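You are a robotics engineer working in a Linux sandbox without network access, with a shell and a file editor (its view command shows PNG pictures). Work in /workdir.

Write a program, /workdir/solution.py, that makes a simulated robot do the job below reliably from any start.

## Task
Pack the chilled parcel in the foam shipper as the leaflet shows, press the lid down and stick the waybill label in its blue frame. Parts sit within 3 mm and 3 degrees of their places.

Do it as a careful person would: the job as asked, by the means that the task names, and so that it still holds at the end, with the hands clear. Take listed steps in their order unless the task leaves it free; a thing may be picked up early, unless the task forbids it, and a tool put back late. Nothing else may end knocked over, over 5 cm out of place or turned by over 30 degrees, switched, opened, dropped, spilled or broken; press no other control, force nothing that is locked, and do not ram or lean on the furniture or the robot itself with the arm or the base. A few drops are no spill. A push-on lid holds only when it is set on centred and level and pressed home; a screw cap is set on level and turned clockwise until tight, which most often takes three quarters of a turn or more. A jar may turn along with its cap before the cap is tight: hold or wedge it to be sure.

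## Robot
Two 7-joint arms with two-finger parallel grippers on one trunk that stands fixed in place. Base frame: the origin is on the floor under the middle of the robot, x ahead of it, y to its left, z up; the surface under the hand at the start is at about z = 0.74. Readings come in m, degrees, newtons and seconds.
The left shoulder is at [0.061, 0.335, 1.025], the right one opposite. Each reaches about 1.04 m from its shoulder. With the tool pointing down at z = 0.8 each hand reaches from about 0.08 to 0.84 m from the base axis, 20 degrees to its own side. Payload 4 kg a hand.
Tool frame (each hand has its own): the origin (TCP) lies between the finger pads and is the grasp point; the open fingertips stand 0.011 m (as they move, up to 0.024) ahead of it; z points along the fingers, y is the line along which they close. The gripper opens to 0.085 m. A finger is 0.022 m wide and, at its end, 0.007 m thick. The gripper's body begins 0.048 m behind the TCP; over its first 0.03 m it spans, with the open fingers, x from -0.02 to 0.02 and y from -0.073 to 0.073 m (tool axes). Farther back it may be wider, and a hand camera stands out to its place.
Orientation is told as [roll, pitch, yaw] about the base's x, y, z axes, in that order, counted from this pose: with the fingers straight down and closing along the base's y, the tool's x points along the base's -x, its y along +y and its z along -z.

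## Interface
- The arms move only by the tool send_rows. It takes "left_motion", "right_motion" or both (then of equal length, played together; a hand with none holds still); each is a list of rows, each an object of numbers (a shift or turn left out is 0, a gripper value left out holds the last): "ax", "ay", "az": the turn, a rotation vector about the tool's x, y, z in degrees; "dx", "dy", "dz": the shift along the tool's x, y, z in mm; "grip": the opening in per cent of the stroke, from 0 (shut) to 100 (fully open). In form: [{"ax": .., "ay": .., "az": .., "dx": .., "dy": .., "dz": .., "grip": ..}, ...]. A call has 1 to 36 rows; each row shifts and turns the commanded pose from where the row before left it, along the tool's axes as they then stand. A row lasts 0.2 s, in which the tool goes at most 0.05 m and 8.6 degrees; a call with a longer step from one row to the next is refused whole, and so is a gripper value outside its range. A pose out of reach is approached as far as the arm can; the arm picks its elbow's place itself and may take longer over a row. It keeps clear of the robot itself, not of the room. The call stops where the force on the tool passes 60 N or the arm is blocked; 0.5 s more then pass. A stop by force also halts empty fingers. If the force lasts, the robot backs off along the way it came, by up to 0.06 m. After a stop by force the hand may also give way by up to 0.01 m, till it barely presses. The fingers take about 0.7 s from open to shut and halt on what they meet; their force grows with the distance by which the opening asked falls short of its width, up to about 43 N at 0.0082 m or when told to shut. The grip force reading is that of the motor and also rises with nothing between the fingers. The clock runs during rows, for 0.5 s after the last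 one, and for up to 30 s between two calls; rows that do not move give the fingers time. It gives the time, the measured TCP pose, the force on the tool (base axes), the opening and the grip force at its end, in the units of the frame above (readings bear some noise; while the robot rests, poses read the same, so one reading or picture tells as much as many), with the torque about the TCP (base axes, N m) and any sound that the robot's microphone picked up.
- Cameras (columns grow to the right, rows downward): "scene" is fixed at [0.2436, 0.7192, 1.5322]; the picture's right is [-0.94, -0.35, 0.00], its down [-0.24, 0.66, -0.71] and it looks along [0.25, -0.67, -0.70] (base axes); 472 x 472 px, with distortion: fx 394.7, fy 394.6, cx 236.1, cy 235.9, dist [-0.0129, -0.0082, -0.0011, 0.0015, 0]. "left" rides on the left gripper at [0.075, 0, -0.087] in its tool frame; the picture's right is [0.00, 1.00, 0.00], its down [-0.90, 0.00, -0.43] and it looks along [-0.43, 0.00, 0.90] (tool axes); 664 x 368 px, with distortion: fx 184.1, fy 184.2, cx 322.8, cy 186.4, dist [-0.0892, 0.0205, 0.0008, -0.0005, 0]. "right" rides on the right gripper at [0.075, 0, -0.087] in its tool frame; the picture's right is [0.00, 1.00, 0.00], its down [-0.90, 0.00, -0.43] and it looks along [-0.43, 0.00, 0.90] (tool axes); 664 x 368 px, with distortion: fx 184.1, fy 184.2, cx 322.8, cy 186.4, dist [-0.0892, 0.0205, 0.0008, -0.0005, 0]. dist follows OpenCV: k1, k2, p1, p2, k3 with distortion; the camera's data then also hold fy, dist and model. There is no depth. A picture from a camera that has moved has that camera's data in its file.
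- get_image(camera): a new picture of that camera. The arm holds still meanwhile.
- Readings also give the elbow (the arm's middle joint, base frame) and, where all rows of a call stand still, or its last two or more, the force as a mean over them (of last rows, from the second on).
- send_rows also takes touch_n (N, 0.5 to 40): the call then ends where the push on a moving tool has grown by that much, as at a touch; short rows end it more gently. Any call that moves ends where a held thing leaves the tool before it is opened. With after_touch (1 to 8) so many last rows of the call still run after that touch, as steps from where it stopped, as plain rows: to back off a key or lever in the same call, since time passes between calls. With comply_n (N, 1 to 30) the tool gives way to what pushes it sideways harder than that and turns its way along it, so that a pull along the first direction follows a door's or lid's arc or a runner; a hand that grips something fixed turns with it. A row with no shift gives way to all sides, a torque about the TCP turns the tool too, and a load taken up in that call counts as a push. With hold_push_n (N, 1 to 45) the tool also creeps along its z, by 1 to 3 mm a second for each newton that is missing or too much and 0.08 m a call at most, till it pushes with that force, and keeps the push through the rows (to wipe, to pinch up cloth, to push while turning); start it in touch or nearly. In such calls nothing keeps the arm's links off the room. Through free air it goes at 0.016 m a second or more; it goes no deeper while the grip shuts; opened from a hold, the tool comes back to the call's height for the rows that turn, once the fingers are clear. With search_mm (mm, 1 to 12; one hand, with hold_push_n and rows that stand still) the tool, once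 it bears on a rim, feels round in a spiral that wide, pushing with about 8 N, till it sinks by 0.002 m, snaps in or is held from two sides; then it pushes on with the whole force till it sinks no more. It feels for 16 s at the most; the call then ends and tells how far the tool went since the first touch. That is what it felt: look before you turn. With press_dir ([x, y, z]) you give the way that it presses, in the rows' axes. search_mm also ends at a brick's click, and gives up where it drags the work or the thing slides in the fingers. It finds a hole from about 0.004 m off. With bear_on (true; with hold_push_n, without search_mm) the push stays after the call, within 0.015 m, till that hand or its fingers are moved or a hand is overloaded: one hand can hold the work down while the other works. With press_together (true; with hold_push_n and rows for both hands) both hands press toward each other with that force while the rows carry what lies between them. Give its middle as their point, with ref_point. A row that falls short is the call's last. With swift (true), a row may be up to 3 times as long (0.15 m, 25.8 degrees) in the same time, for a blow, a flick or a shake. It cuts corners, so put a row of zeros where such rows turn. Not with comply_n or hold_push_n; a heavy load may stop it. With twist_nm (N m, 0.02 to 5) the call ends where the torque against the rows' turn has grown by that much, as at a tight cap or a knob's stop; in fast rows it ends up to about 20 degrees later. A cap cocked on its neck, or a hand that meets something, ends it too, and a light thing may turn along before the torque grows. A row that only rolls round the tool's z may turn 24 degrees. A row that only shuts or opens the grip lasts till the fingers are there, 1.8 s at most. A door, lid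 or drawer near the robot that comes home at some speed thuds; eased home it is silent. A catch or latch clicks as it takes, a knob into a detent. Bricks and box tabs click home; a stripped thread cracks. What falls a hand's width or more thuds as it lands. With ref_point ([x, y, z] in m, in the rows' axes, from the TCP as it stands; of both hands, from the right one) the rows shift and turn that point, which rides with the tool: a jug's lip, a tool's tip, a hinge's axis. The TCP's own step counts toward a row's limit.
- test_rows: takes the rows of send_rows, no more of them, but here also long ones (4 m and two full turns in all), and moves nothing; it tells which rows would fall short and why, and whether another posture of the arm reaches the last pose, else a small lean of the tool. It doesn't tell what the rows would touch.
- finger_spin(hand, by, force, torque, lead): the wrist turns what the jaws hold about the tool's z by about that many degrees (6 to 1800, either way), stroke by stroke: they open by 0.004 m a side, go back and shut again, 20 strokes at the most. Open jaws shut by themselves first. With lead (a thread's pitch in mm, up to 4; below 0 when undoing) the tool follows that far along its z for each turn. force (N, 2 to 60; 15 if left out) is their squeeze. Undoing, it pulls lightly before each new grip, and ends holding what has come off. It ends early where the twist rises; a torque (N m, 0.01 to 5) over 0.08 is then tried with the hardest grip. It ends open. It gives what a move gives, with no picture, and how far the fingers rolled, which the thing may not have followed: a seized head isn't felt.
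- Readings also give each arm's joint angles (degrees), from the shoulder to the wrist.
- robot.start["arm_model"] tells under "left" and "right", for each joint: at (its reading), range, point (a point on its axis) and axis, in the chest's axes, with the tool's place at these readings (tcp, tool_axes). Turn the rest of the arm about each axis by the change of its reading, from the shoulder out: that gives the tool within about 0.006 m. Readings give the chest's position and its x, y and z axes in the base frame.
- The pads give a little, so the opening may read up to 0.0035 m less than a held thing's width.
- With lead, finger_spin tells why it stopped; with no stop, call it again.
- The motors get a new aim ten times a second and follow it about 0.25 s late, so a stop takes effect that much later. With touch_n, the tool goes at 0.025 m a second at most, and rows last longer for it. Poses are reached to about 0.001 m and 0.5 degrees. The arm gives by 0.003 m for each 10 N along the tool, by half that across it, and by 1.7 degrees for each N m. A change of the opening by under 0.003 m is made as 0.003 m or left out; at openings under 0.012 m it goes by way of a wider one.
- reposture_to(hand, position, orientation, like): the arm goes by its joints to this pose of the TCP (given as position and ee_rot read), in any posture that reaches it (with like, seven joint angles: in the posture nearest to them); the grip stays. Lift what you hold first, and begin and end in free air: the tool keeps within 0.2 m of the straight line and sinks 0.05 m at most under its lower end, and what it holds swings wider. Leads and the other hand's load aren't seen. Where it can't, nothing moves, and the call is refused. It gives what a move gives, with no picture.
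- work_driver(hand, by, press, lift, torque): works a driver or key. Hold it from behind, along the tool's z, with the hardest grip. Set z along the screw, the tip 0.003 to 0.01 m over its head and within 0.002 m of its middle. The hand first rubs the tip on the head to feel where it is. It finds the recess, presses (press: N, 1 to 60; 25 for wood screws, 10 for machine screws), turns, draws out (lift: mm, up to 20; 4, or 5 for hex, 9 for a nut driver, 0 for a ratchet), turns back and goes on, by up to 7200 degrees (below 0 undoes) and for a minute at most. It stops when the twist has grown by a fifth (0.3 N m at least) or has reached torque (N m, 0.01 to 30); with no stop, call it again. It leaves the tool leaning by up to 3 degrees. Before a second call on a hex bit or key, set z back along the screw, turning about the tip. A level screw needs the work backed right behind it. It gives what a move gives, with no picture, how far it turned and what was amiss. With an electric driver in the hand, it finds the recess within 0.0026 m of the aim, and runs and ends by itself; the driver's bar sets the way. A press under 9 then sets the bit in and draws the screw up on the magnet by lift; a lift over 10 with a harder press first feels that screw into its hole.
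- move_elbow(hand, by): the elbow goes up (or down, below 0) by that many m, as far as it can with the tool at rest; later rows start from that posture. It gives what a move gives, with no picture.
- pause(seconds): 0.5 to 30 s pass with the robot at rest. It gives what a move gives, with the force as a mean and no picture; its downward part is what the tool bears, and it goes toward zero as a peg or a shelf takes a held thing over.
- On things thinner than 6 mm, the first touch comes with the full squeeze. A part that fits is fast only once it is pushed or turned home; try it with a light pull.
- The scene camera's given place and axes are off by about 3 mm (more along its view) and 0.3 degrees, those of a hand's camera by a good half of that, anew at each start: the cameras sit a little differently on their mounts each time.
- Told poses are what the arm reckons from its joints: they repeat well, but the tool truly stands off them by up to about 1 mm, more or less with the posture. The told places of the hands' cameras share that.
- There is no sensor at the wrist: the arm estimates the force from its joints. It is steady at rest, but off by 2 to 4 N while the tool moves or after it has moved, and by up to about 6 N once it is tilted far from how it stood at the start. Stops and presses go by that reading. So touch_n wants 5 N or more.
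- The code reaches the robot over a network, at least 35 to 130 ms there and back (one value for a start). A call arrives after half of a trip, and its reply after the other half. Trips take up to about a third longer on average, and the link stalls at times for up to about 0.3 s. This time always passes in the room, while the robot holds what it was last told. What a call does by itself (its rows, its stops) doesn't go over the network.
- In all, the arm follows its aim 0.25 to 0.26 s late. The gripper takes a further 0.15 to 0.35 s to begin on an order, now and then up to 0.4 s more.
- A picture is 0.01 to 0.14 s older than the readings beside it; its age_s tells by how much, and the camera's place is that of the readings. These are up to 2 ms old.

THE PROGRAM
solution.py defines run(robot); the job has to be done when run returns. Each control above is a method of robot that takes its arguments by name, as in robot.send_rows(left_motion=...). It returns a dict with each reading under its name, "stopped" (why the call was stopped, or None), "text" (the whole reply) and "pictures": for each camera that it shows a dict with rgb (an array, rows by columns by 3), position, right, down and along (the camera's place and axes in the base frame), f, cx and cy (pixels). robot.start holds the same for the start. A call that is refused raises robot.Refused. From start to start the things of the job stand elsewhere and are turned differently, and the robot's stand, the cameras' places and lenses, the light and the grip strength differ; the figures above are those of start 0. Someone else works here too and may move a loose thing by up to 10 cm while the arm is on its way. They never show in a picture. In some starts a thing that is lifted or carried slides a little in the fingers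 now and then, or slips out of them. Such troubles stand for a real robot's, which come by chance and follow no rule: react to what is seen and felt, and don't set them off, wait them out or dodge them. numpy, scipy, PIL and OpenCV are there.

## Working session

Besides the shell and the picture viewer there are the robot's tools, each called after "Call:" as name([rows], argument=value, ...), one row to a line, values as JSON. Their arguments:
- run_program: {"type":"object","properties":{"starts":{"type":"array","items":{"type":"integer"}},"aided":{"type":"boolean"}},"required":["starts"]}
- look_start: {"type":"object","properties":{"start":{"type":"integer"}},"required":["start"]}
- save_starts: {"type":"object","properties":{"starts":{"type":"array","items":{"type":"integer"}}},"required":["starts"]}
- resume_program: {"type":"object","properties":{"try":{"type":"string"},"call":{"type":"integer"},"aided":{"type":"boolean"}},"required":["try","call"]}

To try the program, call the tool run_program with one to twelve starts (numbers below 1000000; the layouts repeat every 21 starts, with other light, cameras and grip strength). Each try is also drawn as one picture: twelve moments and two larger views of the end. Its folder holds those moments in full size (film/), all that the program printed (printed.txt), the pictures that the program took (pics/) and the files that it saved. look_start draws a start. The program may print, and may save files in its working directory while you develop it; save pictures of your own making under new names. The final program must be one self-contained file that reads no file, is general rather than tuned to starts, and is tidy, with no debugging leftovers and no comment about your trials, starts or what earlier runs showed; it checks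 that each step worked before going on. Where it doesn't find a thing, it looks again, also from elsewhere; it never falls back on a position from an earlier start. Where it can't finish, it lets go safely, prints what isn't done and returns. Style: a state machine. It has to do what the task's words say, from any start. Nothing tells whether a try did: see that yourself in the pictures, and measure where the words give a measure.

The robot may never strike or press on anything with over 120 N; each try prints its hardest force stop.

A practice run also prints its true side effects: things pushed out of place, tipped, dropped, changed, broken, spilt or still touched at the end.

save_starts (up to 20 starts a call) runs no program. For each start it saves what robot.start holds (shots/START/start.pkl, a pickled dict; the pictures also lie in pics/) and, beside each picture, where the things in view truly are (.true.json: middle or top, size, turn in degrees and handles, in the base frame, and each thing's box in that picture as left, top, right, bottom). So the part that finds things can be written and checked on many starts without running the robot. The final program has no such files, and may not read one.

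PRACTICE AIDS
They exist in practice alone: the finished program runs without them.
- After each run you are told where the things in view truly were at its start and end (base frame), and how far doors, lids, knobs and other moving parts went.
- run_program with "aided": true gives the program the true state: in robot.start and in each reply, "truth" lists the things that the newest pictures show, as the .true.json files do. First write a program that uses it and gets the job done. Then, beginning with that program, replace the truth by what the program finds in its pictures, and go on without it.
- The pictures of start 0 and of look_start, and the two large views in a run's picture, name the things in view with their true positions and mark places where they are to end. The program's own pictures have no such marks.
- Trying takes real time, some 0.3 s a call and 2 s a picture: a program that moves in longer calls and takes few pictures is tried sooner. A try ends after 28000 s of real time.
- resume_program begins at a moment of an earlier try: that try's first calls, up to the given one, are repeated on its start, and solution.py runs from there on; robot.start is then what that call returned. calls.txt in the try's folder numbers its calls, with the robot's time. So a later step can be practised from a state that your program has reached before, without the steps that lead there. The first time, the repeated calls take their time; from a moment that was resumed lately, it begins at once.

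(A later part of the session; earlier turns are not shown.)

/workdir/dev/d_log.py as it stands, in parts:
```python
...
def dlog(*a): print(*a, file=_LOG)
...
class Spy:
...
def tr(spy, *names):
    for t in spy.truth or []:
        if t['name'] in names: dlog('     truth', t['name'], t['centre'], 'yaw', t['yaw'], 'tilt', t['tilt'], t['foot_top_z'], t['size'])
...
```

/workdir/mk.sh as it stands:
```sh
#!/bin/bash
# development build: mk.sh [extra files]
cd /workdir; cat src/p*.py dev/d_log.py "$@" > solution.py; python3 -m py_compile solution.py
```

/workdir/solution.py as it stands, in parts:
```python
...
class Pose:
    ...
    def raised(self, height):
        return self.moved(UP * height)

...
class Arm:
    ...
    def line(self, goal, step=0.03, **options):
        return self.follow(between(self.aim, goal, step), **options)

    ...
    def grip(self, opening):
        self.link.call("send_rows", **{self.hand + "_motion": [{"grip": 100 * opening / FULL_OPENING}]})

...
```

View /workdir/v/seq.png

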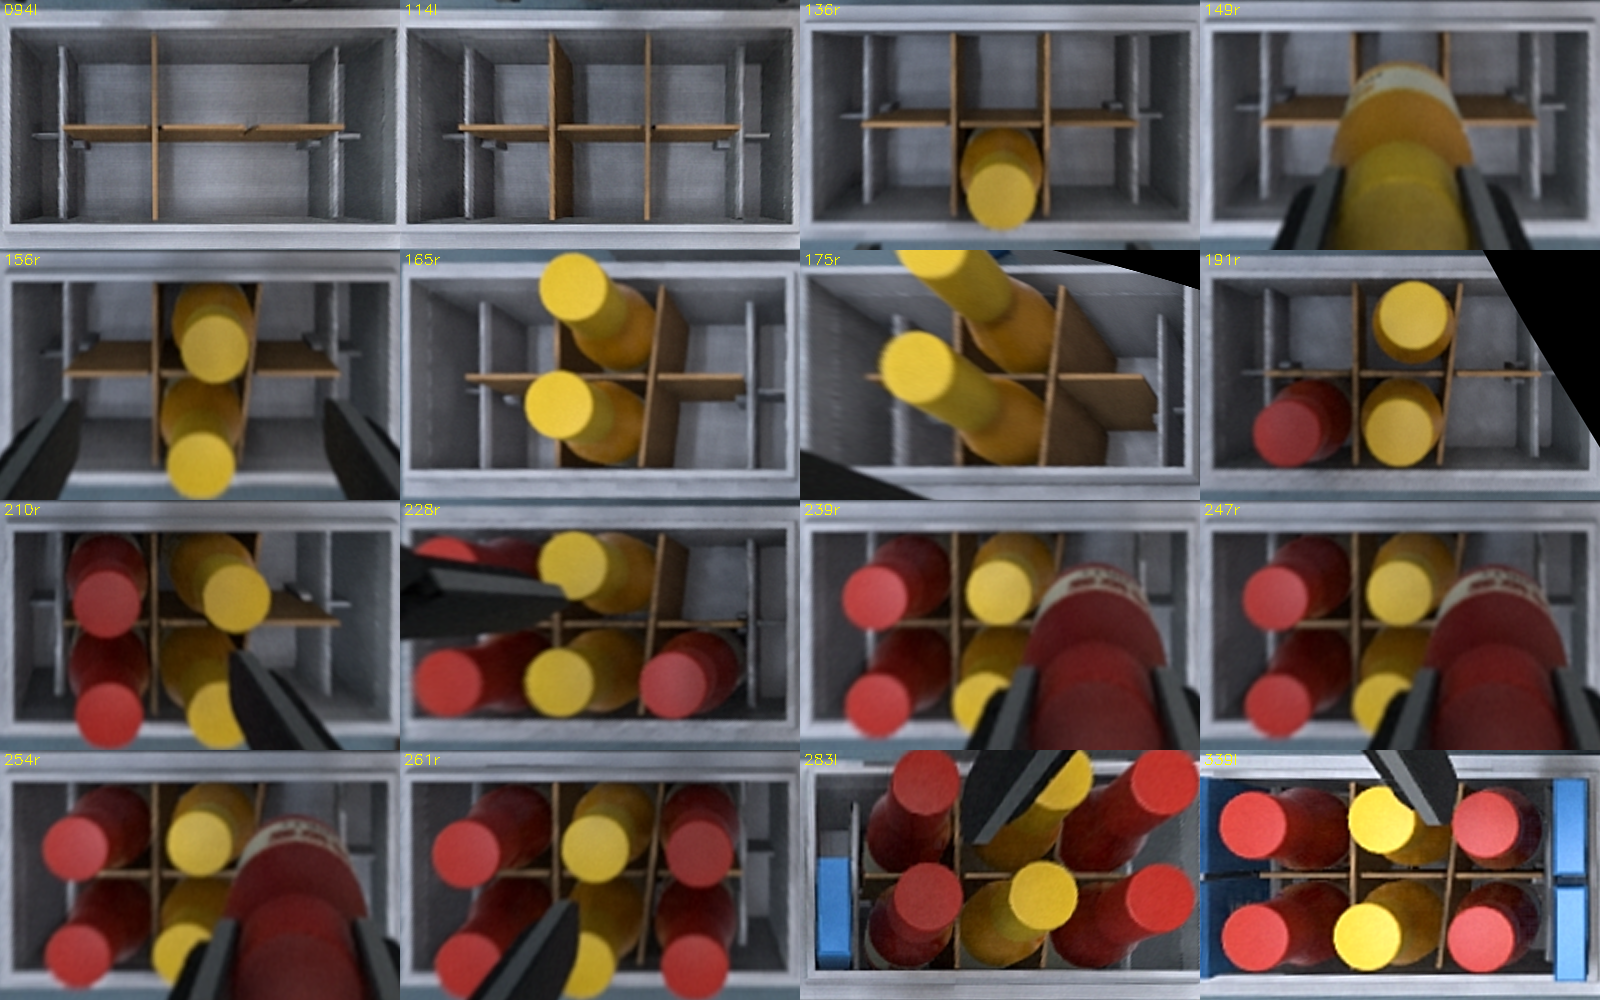

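```bash
cd /workdir; sed -n 43,107p src/p68_find.py; sed -n '/def note_slide/,/^def /p' src/p60_plan.py; sed -n 118,146p src/p40_kinds.py; sed -n 125,150p runs/099_start150/calls.txt | tr '\n' ';'; cd runs; python3 - <<'E'
import cv2,numpy as np
ims=[]
for n in ('121_right','129_right','139_right','149_right'):
    im=cv2.imread(f'099_start150/pics/{n}.png'); cv2.putText(im,n,(3,14),0,0.5,(0,255,255)); ims.append(im)
cv2.imwrite('/workdir/v/h150.png',np.vstack([np.hstack(ims[i:i+2]) for i in range(0,4,2)]))
E
```

```text
def spot_shipper(views):
    """The rough pose of the open shipper, which the lid resembles, or None."""
    lids = [fit.pose for fit in LID.find(views, BENCH) if fit.good(0.5)]
    spots = [pose for pose, score in SHIPPER.spot(views, BENCH, 3)
             if score > 0.35 and not any(apart(pose, lid) < 0.08 for lid in lids)]
    return spots[0] if spots else None


def sight_shipper(room, views, guesses=()):
    """Notes where these views show the shipper, or its lid once that is on: about where it was, or near
    one of the guesses. Tells whether they show it."""
    shipper, lid = room.one(SHIPPER), room.at(LID_PLACE)
    top, fits = lid or shipper, []
    for guess in [top.pose] + [top.likeliest(guess) for guess in guesses]:
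        contents = [guess.at(top.pose.local(thing.corners())) for thing in room.things if thing.place and not lid]
        fits.append(Fit(top.kind.shape, guess, [view.without(contents) for view in views], reaches=(7, 4, 2, 2)))
    fit = max(fits, key=lambda fit: fit.share * fit.good())
    if fit.good(0.72):
        room.move(shipper, Pose.flat(*fit.pose.p[:2], TABLE, fit.pose.yaw))
    return fit.good(0.72)


def find_lid(views, last):
    """The pose of the lid, which may lie tilted on other things, near its last pose; or None."""
    guesses = [last] + [pose for base in (0, 0.03, LEDGE, 0.075)
                        for pose, _ in LID.spot(views, around(last, 0.16), 1, TABLE + base)]
    fits = [Fit(LID.shape, pose @ Pose(R=turn((1, 0, 0), lean)), views, 2 * ANYHOW, reaches=(14, 10, 7, 4, 2, 2))
            for pose in guesses for lean in (0, 12, -12)]
    fit = max(fits, key=lambda fit: fit.share * fit.good())
    return fit.pose if fit.good(0.6) else None


def locate(room, thing, views, radius=0.14):
    """Notes where these views show a loose thing and its like nearby. Tells whether they show the thing."""
    kind = thing.kind
    if kind in DIVIDERS or room.in_shipper(thing.pose):
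        fit = Fit(kind.top_shape, thing.pose, views, reaches=(6, 3, 2))
        if fit.good(CROWDED):
            room.move(thing, fit.pose)
        if fit.good(CROWDED) or kind in DIVIDERS:
            return fit.good(CROWDED)
    loose = room.loose(kind)
    fits = [fit for fit in kind.find(views, around(thing.pose, radius), len(loose) + 1, [thing.pose])
            if fit.good() and not room.in_shipper(fit.pose)]
    for other, fit in sorted(itertools.product(loose, fits), key=lambda pair: apart(pair[0].pose, pair[1].pose)):
        if other in loose and fit in fits and apart(other.pose, fit.pose) < (1.5 * radius if other is thing else 0.02):
            room.move(other, fit.pose)
            loose.remove(other)
            fits.remove(fit)
    return thing not in loose


def stands_packed(thing, view):
    """Tells whether this view shows a packed part in its place."""
    fit = Fit(thing.kind.top_shape, thing.pose, [view], reaches=(6, 3, 2))
    return fit.good(0.72 if thing.kind in DIVIDERS else CROWDED) and apart(fit.pose, thing.pose) < 0.004


def align_on_finger(view, tool, opening):
    """Corrects a view's camera by where it shows the other hand's finger against the divider that this holds."""
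    finger = np.vstack(finger_sections(opening)[:2]) * [1, np.sign(tool.local(view.camera.p)[1]), 1]
    sideways = freedoms(("shift", tool.R[:, 0], 0.003))
    fit = Fit(lambda eye: [silhouette("blue", [finger], eye, 0.002)], tool, [view], sideways)
    if fit.good(0.35):
        view.camera = view.camera.moved(tool.p - fit.pose.p)
    def note_slide(self, view, shape):
        """Notes how the thing sits in the fingers if this view shows that it has slid."""
        tool = self.arm.pose
        held, (x, y, _) = tool @ self.in_hand, tool.R.T
        free = freedoms(("shift", x, 0.002), ("shift", y, 0.001), ("shift", UP, 0.008), ("turn", y, 6))
        free[-1, :3] = np.cross(free[-1, 3:], held.p - tool.p)
        for ways in (free,) if self.unsure else (free[:-1], free):
            fit = max((Fit(shape, held.raised(-sunk), [view], ways, reaches=(6, 4, 2, 2))
                       for sunk in (0, 0.008, 0.016, 0.024, -0.008)), key=lambda fit: round(fit.share, 1))
            if fit.good(0.55 if self.unsure else 0.7):
                if self.unsure or fit.pose.angle_to(held) > 3:
                    self.in_hand = tool.inv() @ fit.pose.moved(y * (y @ (held.p - fit.pose.p)))
                elif abs(fit.pose.p[2] - held.p[2]) > 0.0025:
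                    self.in_hand = tool.inv() @ held.at_height(fit.pose.p[2])
                return

    def turn_back(self, room):
        """Makes the spot from which the thing was taken its place; or, if it had fallen, a free one nearby.
        Gives the hand's pose there."""
        spots = (spot for spot in (free_spots(room, self.thing) if self.thing.fallen else ())
                 if np.isfinite(effort(room, self.arm, spot @ self.in_hand.inv(), self.release, self.thing)))
        self.place, self.spin, self.sequel = Place(self.thing.kind, next(spots, self.thing.pose), packed=False), 0, None
        return self.put(room)

    def held_kind(self):
        return SQUEEZED_LID if self.thing.kind is LID and self.arm.width < 0.06 else self.thing.kind

    def is_held(self):
        if self.thing.kind is LID:
            return 0.03 < self.arm.width < 0.075
        return max(-0.005, -0.5 * self.grasp.width) < self.arm.width - self.grasp.width < 0.003

    def check_hold(self):
        if not self.is_held():
            raise Setback(f"the {self.thing.kind.name} has slipped out")

    def outline(self):
        """Points round the held thing, in tool axes."""
        return self.in_hand.at(self.held_kind().corners)

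    def target(self, room):
        frame = room.one(SHIPPER).pose if self.place.packed else Pose()
        return frame @ self.place.pose @ Pose.flat(0, 0, 0, self.spin)

    def put(self, room):
        return self.target(room) @ self.in_hand.inv()


def effort(room, arm, tool, opening, thing, least_gap=0.001):
    bodies = [Body(half, 0, LID_TOP)] + [Body(handle, LID_TOP, HANDLE_TOP, (s * HANDLE_AT, 0)) for s in SIDES]
    return Kind("lid", bodies, lambda eye: edges,
                [Layer("is white", LID_TOP, half, shows=(-0.03, -0.002)),
                 Layer("is ink", LID_TOP, frame, shows=(-0.002, 0.002), lacks=(0.006, 0.012))])


WALL = 0.0175 / 2
SHIPPER = Kind("shipper",
               [Body(SHIPPER_HALF, 0, FLOOR)]
               + [Body((SHIPPER_HALF[0], WALL), 0, LIP, (0, s * (CAVITY_HALF[1] + WALL))) for s in SIDES]
               + [Body((WALL, SHIPPER_HALF[1]), 0, LIP, (s * (CAVITY_HALF[0] + WALL), 0)) for s in SIDES]
               + [Body((0.0035, CAVITY_HALF[1]), 0, WALL_TOP, (s * CROSS_WALL, 0)) for s in SIDES],
               shipper_shape,
               [Layer("is white", LEDGE, SHIPPER_HALF, shows=(-0.015, -0.002)),
                Layer("is white", LIP, CAVITY_HALF, shows=(0.001, 0.008), lacks=(-0.010, -0.002))])
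LID, SQUEEZED_LID = lid_kind(1.0), lid_kind(0.6)
LABEL = Kind("waybill label", [Body(LABEL_HALF, 0, 0.0005)], lambda eye: [LABEL_EDGES],
             [Layer("is paper", 0.0, LABEL_HALF, shows=(-0.012, -0.001))], base=TABLE + LABEL_LEVEL)
RACK = Kind("divider rack",
            [Body((RACK_HALF[0], 0.046), 0, RACK_TOP, (0, 0.012))]
            + [Body((half, 0.0052), 0, 0.016, (0, slot)) for half, slot in zip((0.093, 0.063, 0.063), RACK_SLOTS)],
            rack_shape, [Layer("is brown", RACK_TOP, RACK_HALF, shows=(-0.03, -0.002))])
CHILLI = bottle_kind("chilli sauce bottle", "red")
HONEY = bottle_kind("honey bottle", "yellow")
BRICK = Kind("ice brick", [Body((0.0275, 0.0095), 0, 0.068)],
             lambda eye: [silhouette("blue", BRICK_PIECES, eye, 0.002)],
             [Layer("is blue", z, (0.0275, 0.0095)) for z in (0.066, 0.035, 0.003)])
LONG_DIVIDER = divider_kind("long divider", 0.179)
SHORT_DIVIDER = divider_kind("short divider", 0.118)
125 188.9 s send_rows;126 190.1 s send_rows;127 191.8 s send_rows;128 193.2 s send_rows;129 193.2 s get_image;130 193.5 s test_rows;131 195.3 s send_rows;132 195.4 s get_image;133 195.4 s test_rows;134 197.4 s send_rows;135 197.5 s get_image;136 197.6 s test_rows;137 199.5 s send_rows;138 199.5 s get_image;139 200.3 s test_rows;140 201.9 s send_rows;141 201.9 s get_image;142 202.0 s test_rows;143 205.2 s send_rows;144 205.2 s get_image;145 205.5 s test_rows;146 207.6 s send_rows;147 207.7 s get_image;148 208.7 s send_rows;149 210.5 s send_rows;150 212.1 s send_rows;
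```

View /workdir/v/h150.png

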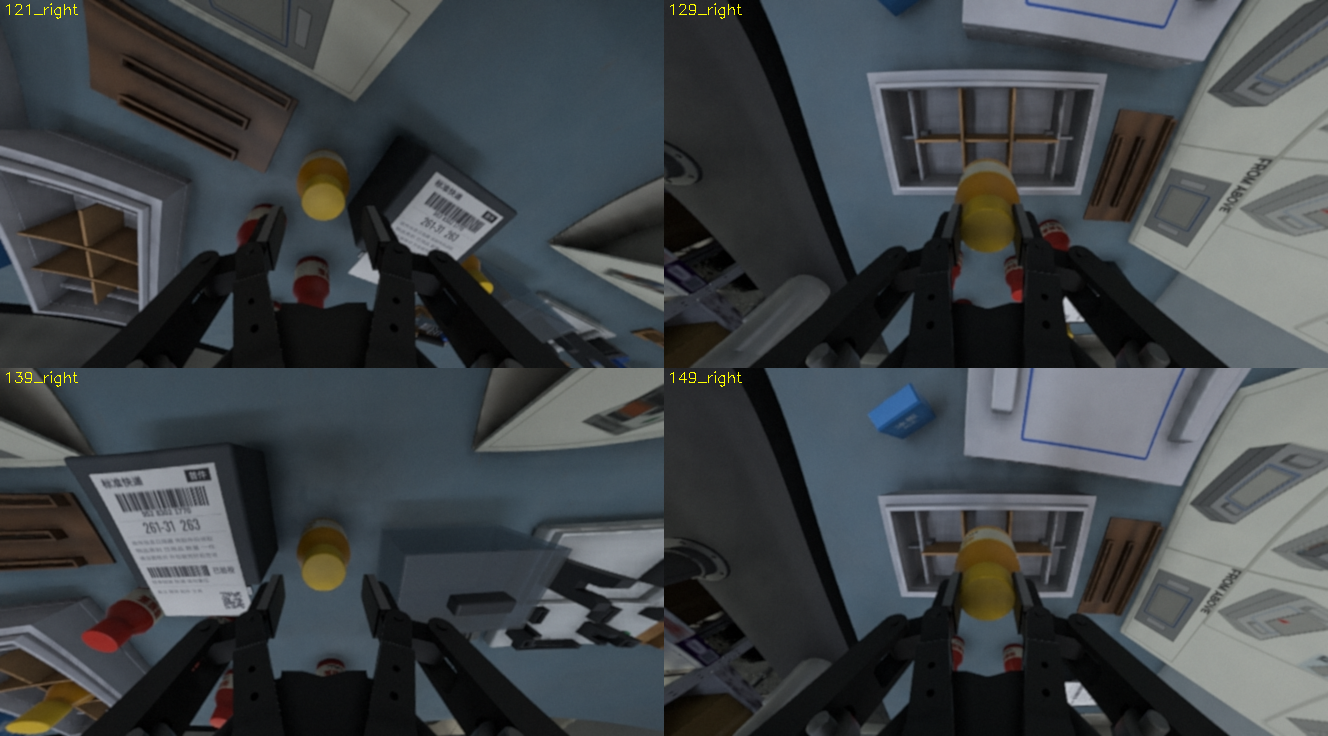

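```bash
cd /workdir; sed -n 116,129p runs/099_start150/calls.txt | tr '\n' ';'; cp solution.py /workdir/sol_v9.py; cat > dev/x48.py <<'E'
def HOOK(job, spy):
    arm = job.arms[1]; r = job.link.readings
    dlog(arm.hand, {k: v for k, v in r.items() if k.startswith('right_')}, r.get('stopped'))
    def see(w):
        dlog('--', w); job.link.robot.get_image(camera='right'); tr(spy, 'honey bottle', 'short divider', 'foam shipper')
    see('down')
    arm.grip(0.047); see('open')
    arm.line(arm.aim.raised(0.03), 0.012); see('up')
Spy.report = lambda s, cam: None
E
./mk.sh dev/x48.py
```

```text
116 171.1 s send_rows;117 172.9 s send_rows;118 173.8 s send_rows;119 175.7 s send_rows;120 177.0 s send_rows;121 177.1 s test_rows;122 181.2 s send_rows;123 181.3 s get_image;124 184.2 s send_rows;125 188.9 s send_rows;126 190.1 s send_rows;127 191.8 s send_rows;128 193.2 s send_rows;129 193.2 s get_image;
```

Call:
resume_program(try="099_start150", call=125, aided=true)

```text
start 150: the program ran to its end; ended at 192 s after 5 calls; force stops 0; side effects: none; picture: runs/100_start150/film.png
truly, at the start (base frame, m): foam shipper middle [0.484, 0.077, 0.771], turned 4.0 degrees; long divider middle [0.763, 0.03, 0.767], turned -90.0 degrees; short divider middle [0.725, 0.03, 0.767], turned -90.0 degrees; short divider middle [0.687, 0.03, 0.767], turned -90.0 degrees; chilli sauce bottle middle [0.618, -0.099, 0.779], turned -72.0 degrees; honey bottle middle [0.698, -0.354, 0.779], turned -131.0 degrees; chilli sauce bottle middle [0.566, -0.195, 0.779], turned -36.0 degrees; chilli sauce bottle middle [0.453, -0.356, 0.779], turned 162.0 degrees; honey bottle middle [0.716, -0.129, 0.779], turned 111.0 degrees; chilli sauce bottle middle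 [0.425, -0.178, 0.779], turned 45.0 degrees; ice brick middle [0.335, 0.349, 0.774], turned 142.0 degrees; ice brick middle [0.623, 0.437, 0.774], turned -33.0 degrees; ice brick middle [0.378, 0.236, 0.774], turned 120.0 degrees; ice brick middle [0.858, 0.391, 0.774], turned -126.0 degrees; foam lid middle [0.588, 0.269, 0.777], turned -2.0 degrees; waybill label middle [0.718, -0.24, 0.815], turned -90.0 degrees
truly, at the end (base frame, m): foam shipper middle [0.484, 0.077, 0.771], turned 4.0 degrees; long divider middle [0.483, 0.077, 0.777], turned 4.0 degrees; short divider middle [0.513, 0.079, 0.777], turned -86.0 degrees; short divider middle [0.453, 0.075, 0.777], turned -86.0 degrees; chilli sauce bottle middle [0.618, -0.099, 0.779], turned -72.0 degrees; honey bottle middle [0.483, 0.108, 0.794], turned -33.0 degrees; chilli sauce bottle middle [0.566, -0.195, 0.779], turned -36.0 degrees; chilli sauce bottle middle [0.453, -0.356, 0.779], turned 162.0 degrees; honey bottle middle [0.486, 0.047, 0.794], turned 177.0 degrees; chilli sauce bottle middle [0.425, -0.178, 0.779], turned 45.0 degrees; ice brick middle [0.335, 0.349, 0.774], turned 142.0 degrees; ice brick middle [0.623, 0.437, 0.774], turned -33.0 degrees; ice brick middle [0.378, 0.236, 0.774], turned 120.0 degrees; ice brick middle [0.858, 0.391, 0.774], turned -126.0 degrees; foam lid middle [0.588, 0.269, 0.777], turned -2.0 degrees; waybill label middle [0.718, -0.24, 0.815], turned -90.0 degrees
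```

```bash
cd /workdir; cp sol_v9.py solution.py; cut -c1-420 runs/100_start150/log.txt
```

```text
right {'right_position': [0.4839, 0.1093, 0.8358], 'right_ee_rot': [-0.1, 0.1, -86.1], 'right_contact_force': [-1.0, 1.0, 0.4], 'right_ft_torque': [-0.2, -0.26, -0.01], 'right_gripper_width': 0.0358, 'right_grasp_force': 27.5, 'right_joint angles': [33.4, 54.9, -27.9, 64.3, 24.5, 66.3, 33.1], 'right_elbow': [0.349, -0.146, 1.2689]} stopped in row 21 (right hand): the force on the tool changed by as much as was asked;
-- down
     truth foam shipper [0.484, 0.077, 0.771] yaw 4.0 tilt 0 [0.74, 0.803] [0.273, 0.156, 0.063]
     truth short divider [0.513, 0.079, 0.776] yaw -86.0 tilt 0 [0.754, 0.798] [0.118, 0.003, 0.044]
     truth short divider [0.453, 0.075, 0.776] yaw -86.0 tilt 0 [0.754, 0.798] [0.118, 0.003, 0.044]
     truth honey bottle [0.483, 0.109, 0.793] yaw -33.0 tilt 0 [0.754, 0.832] [0.052, 0.052, 0.078]
     truth honey bottle [0.486, 0.047, 0.793] yaw 177.0 tilt 0 [0.754, 0.832] [0.052, 0.052, 0.078]
  #2 t190.1 send_ r n1 [0.4832, 0.1082, 0.8361] F [-1.4, 0.8, -0.5] w 0.0477 0.1 q [33, 55, -28, 65, 24, 66, 33] 
-- open
     truth foam shipper [0.484, 0.077, 0.771] yaw 4.0 tilt 0 [0.74, 0.803] [0.273, 0.156, 0.063]
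     truth short divider [0.513, 0.079, 0.777] yaw -86.0 tilt 0 [0.755, 0.799] [0.118, 0.003, 0.044]
     truth short divider [0.453, 0.075, 0.777] yaw -86.0 tilt 0 [0.755, 0.799] [0.118, 0.003, 0.044]
     truth honey bottle [0.483, 0.108, 0.794] yaw -33.0 tilt 0 [0.755, 0.833] [0.052, 0.052, 0.078]
     truth honey bottle [0.486, 0.047, 0.794] yaw 177.0 tilt 0 [0.755, 0.833] [0.052, 0.052, 0.078]
  #4 t191.5 send_ r n4 [0.483, 0.1089, 0.866] F [-1.1, 1.5, -0.4] w 0.0477 0.1 q [33, 53, -28, 63, 24, 70, 34] 
-- up
     truth foam shipper [0.484, 0.077, 0.771] yaw 4.0 tilt 0 [0.74, 0.803] [0.273, 0.156, 0.063]
     truth short divider [0.513, 0.079, 0.777] yaw -86.0 tilt 0 [0.755, 0.799] [0.118, 0.003, 0.044]
     truth short divider [0.453, 0.075, 0.777] yaw -86.0 tilt 0 [0.755, 0.799] [0.118, 0.003, 0.044]
     truth honey bottle [0.483, 0.108, 0.794] yaw -33.0 tilt 0 [0.755, 0.833] [0.052, 0.052, 0.078]
     truth honey bottle [0.486, 0.047, 0.794] yaw 177.0 tilt 0 [0.755, 0.833] [0.052, 0.052, 0.078]
== end t191.5
```

```bash
cd /workdir; ls; cat mk.sh; ls runs | tail -30; cat dev/x48.py; wc -l src/*.py
```

```text
__pycache__
cam.py
dev
ev.py
kin0.py
lab.sh
last.sh
lay.py
lg.sh
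mk.sh
mont.py
pics
runs
rv.py
shots
sol_v9.py
solution.py
src
src_v1
src_v2
src_v3
src_v4
src_v5
src_v6
src_v7
src_v8
src_v9
start0
v
#!/bin/bash
# development build: mk.sh [extra files]
cd /workdir; cat src/p*.py dev/d_log.py "$@" > solution.py; python3 -m py_compile solution.py
093_start72
094_start72
095_start72
096_start72
097_start76
098_start109
098_start110
098_start119
098_start120
098_start121
098_start122
098_start124
098_start125
098_start126
098_start128
098_start135
098_start139
099_start130
099_start131
099_start132
099_start133
099_start134
099_start136
099_start137
099_start138
099_start140
099_start144
099_start148
099_start150
100_start150
def HOOK(job, spy):
    arm = job.arms[1]; r = job.link.readings
    dlog(arm.hand, {k: v for k, v in r.items() if k.startswith('right_')}, r.get('stopped'))
    def see(w):
        dlog('--', w); job.link.robot.get_image(camera='right'); tr(spy, 'honey bottle', 'short divider', 'foam shipper')
    see('down')
    arm.grip(0.047); see('open')
    arm.line(arm.aim.raised(0.03), 0.012); see('up')
Spy.report = lambda s, cam: None
    16 src/p00_head.py
    13 src/p05_const.py
    92 src/p10_geom.py
    79 src/p20_kin.py
    52 src/p25_hand.py
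   120 src/p30_view.py
   197 src/p35_fit.py
   146 src/p40_kinds.py
   107 src/p45_room.py
   259 src/p50_arm.py
   240 src/p60_plan.py
   151 src/p65_label.py
   107 src/p68_find.py
   324 src/p69_fallen.py
   584 src/p70_job.py
  2487 total
```

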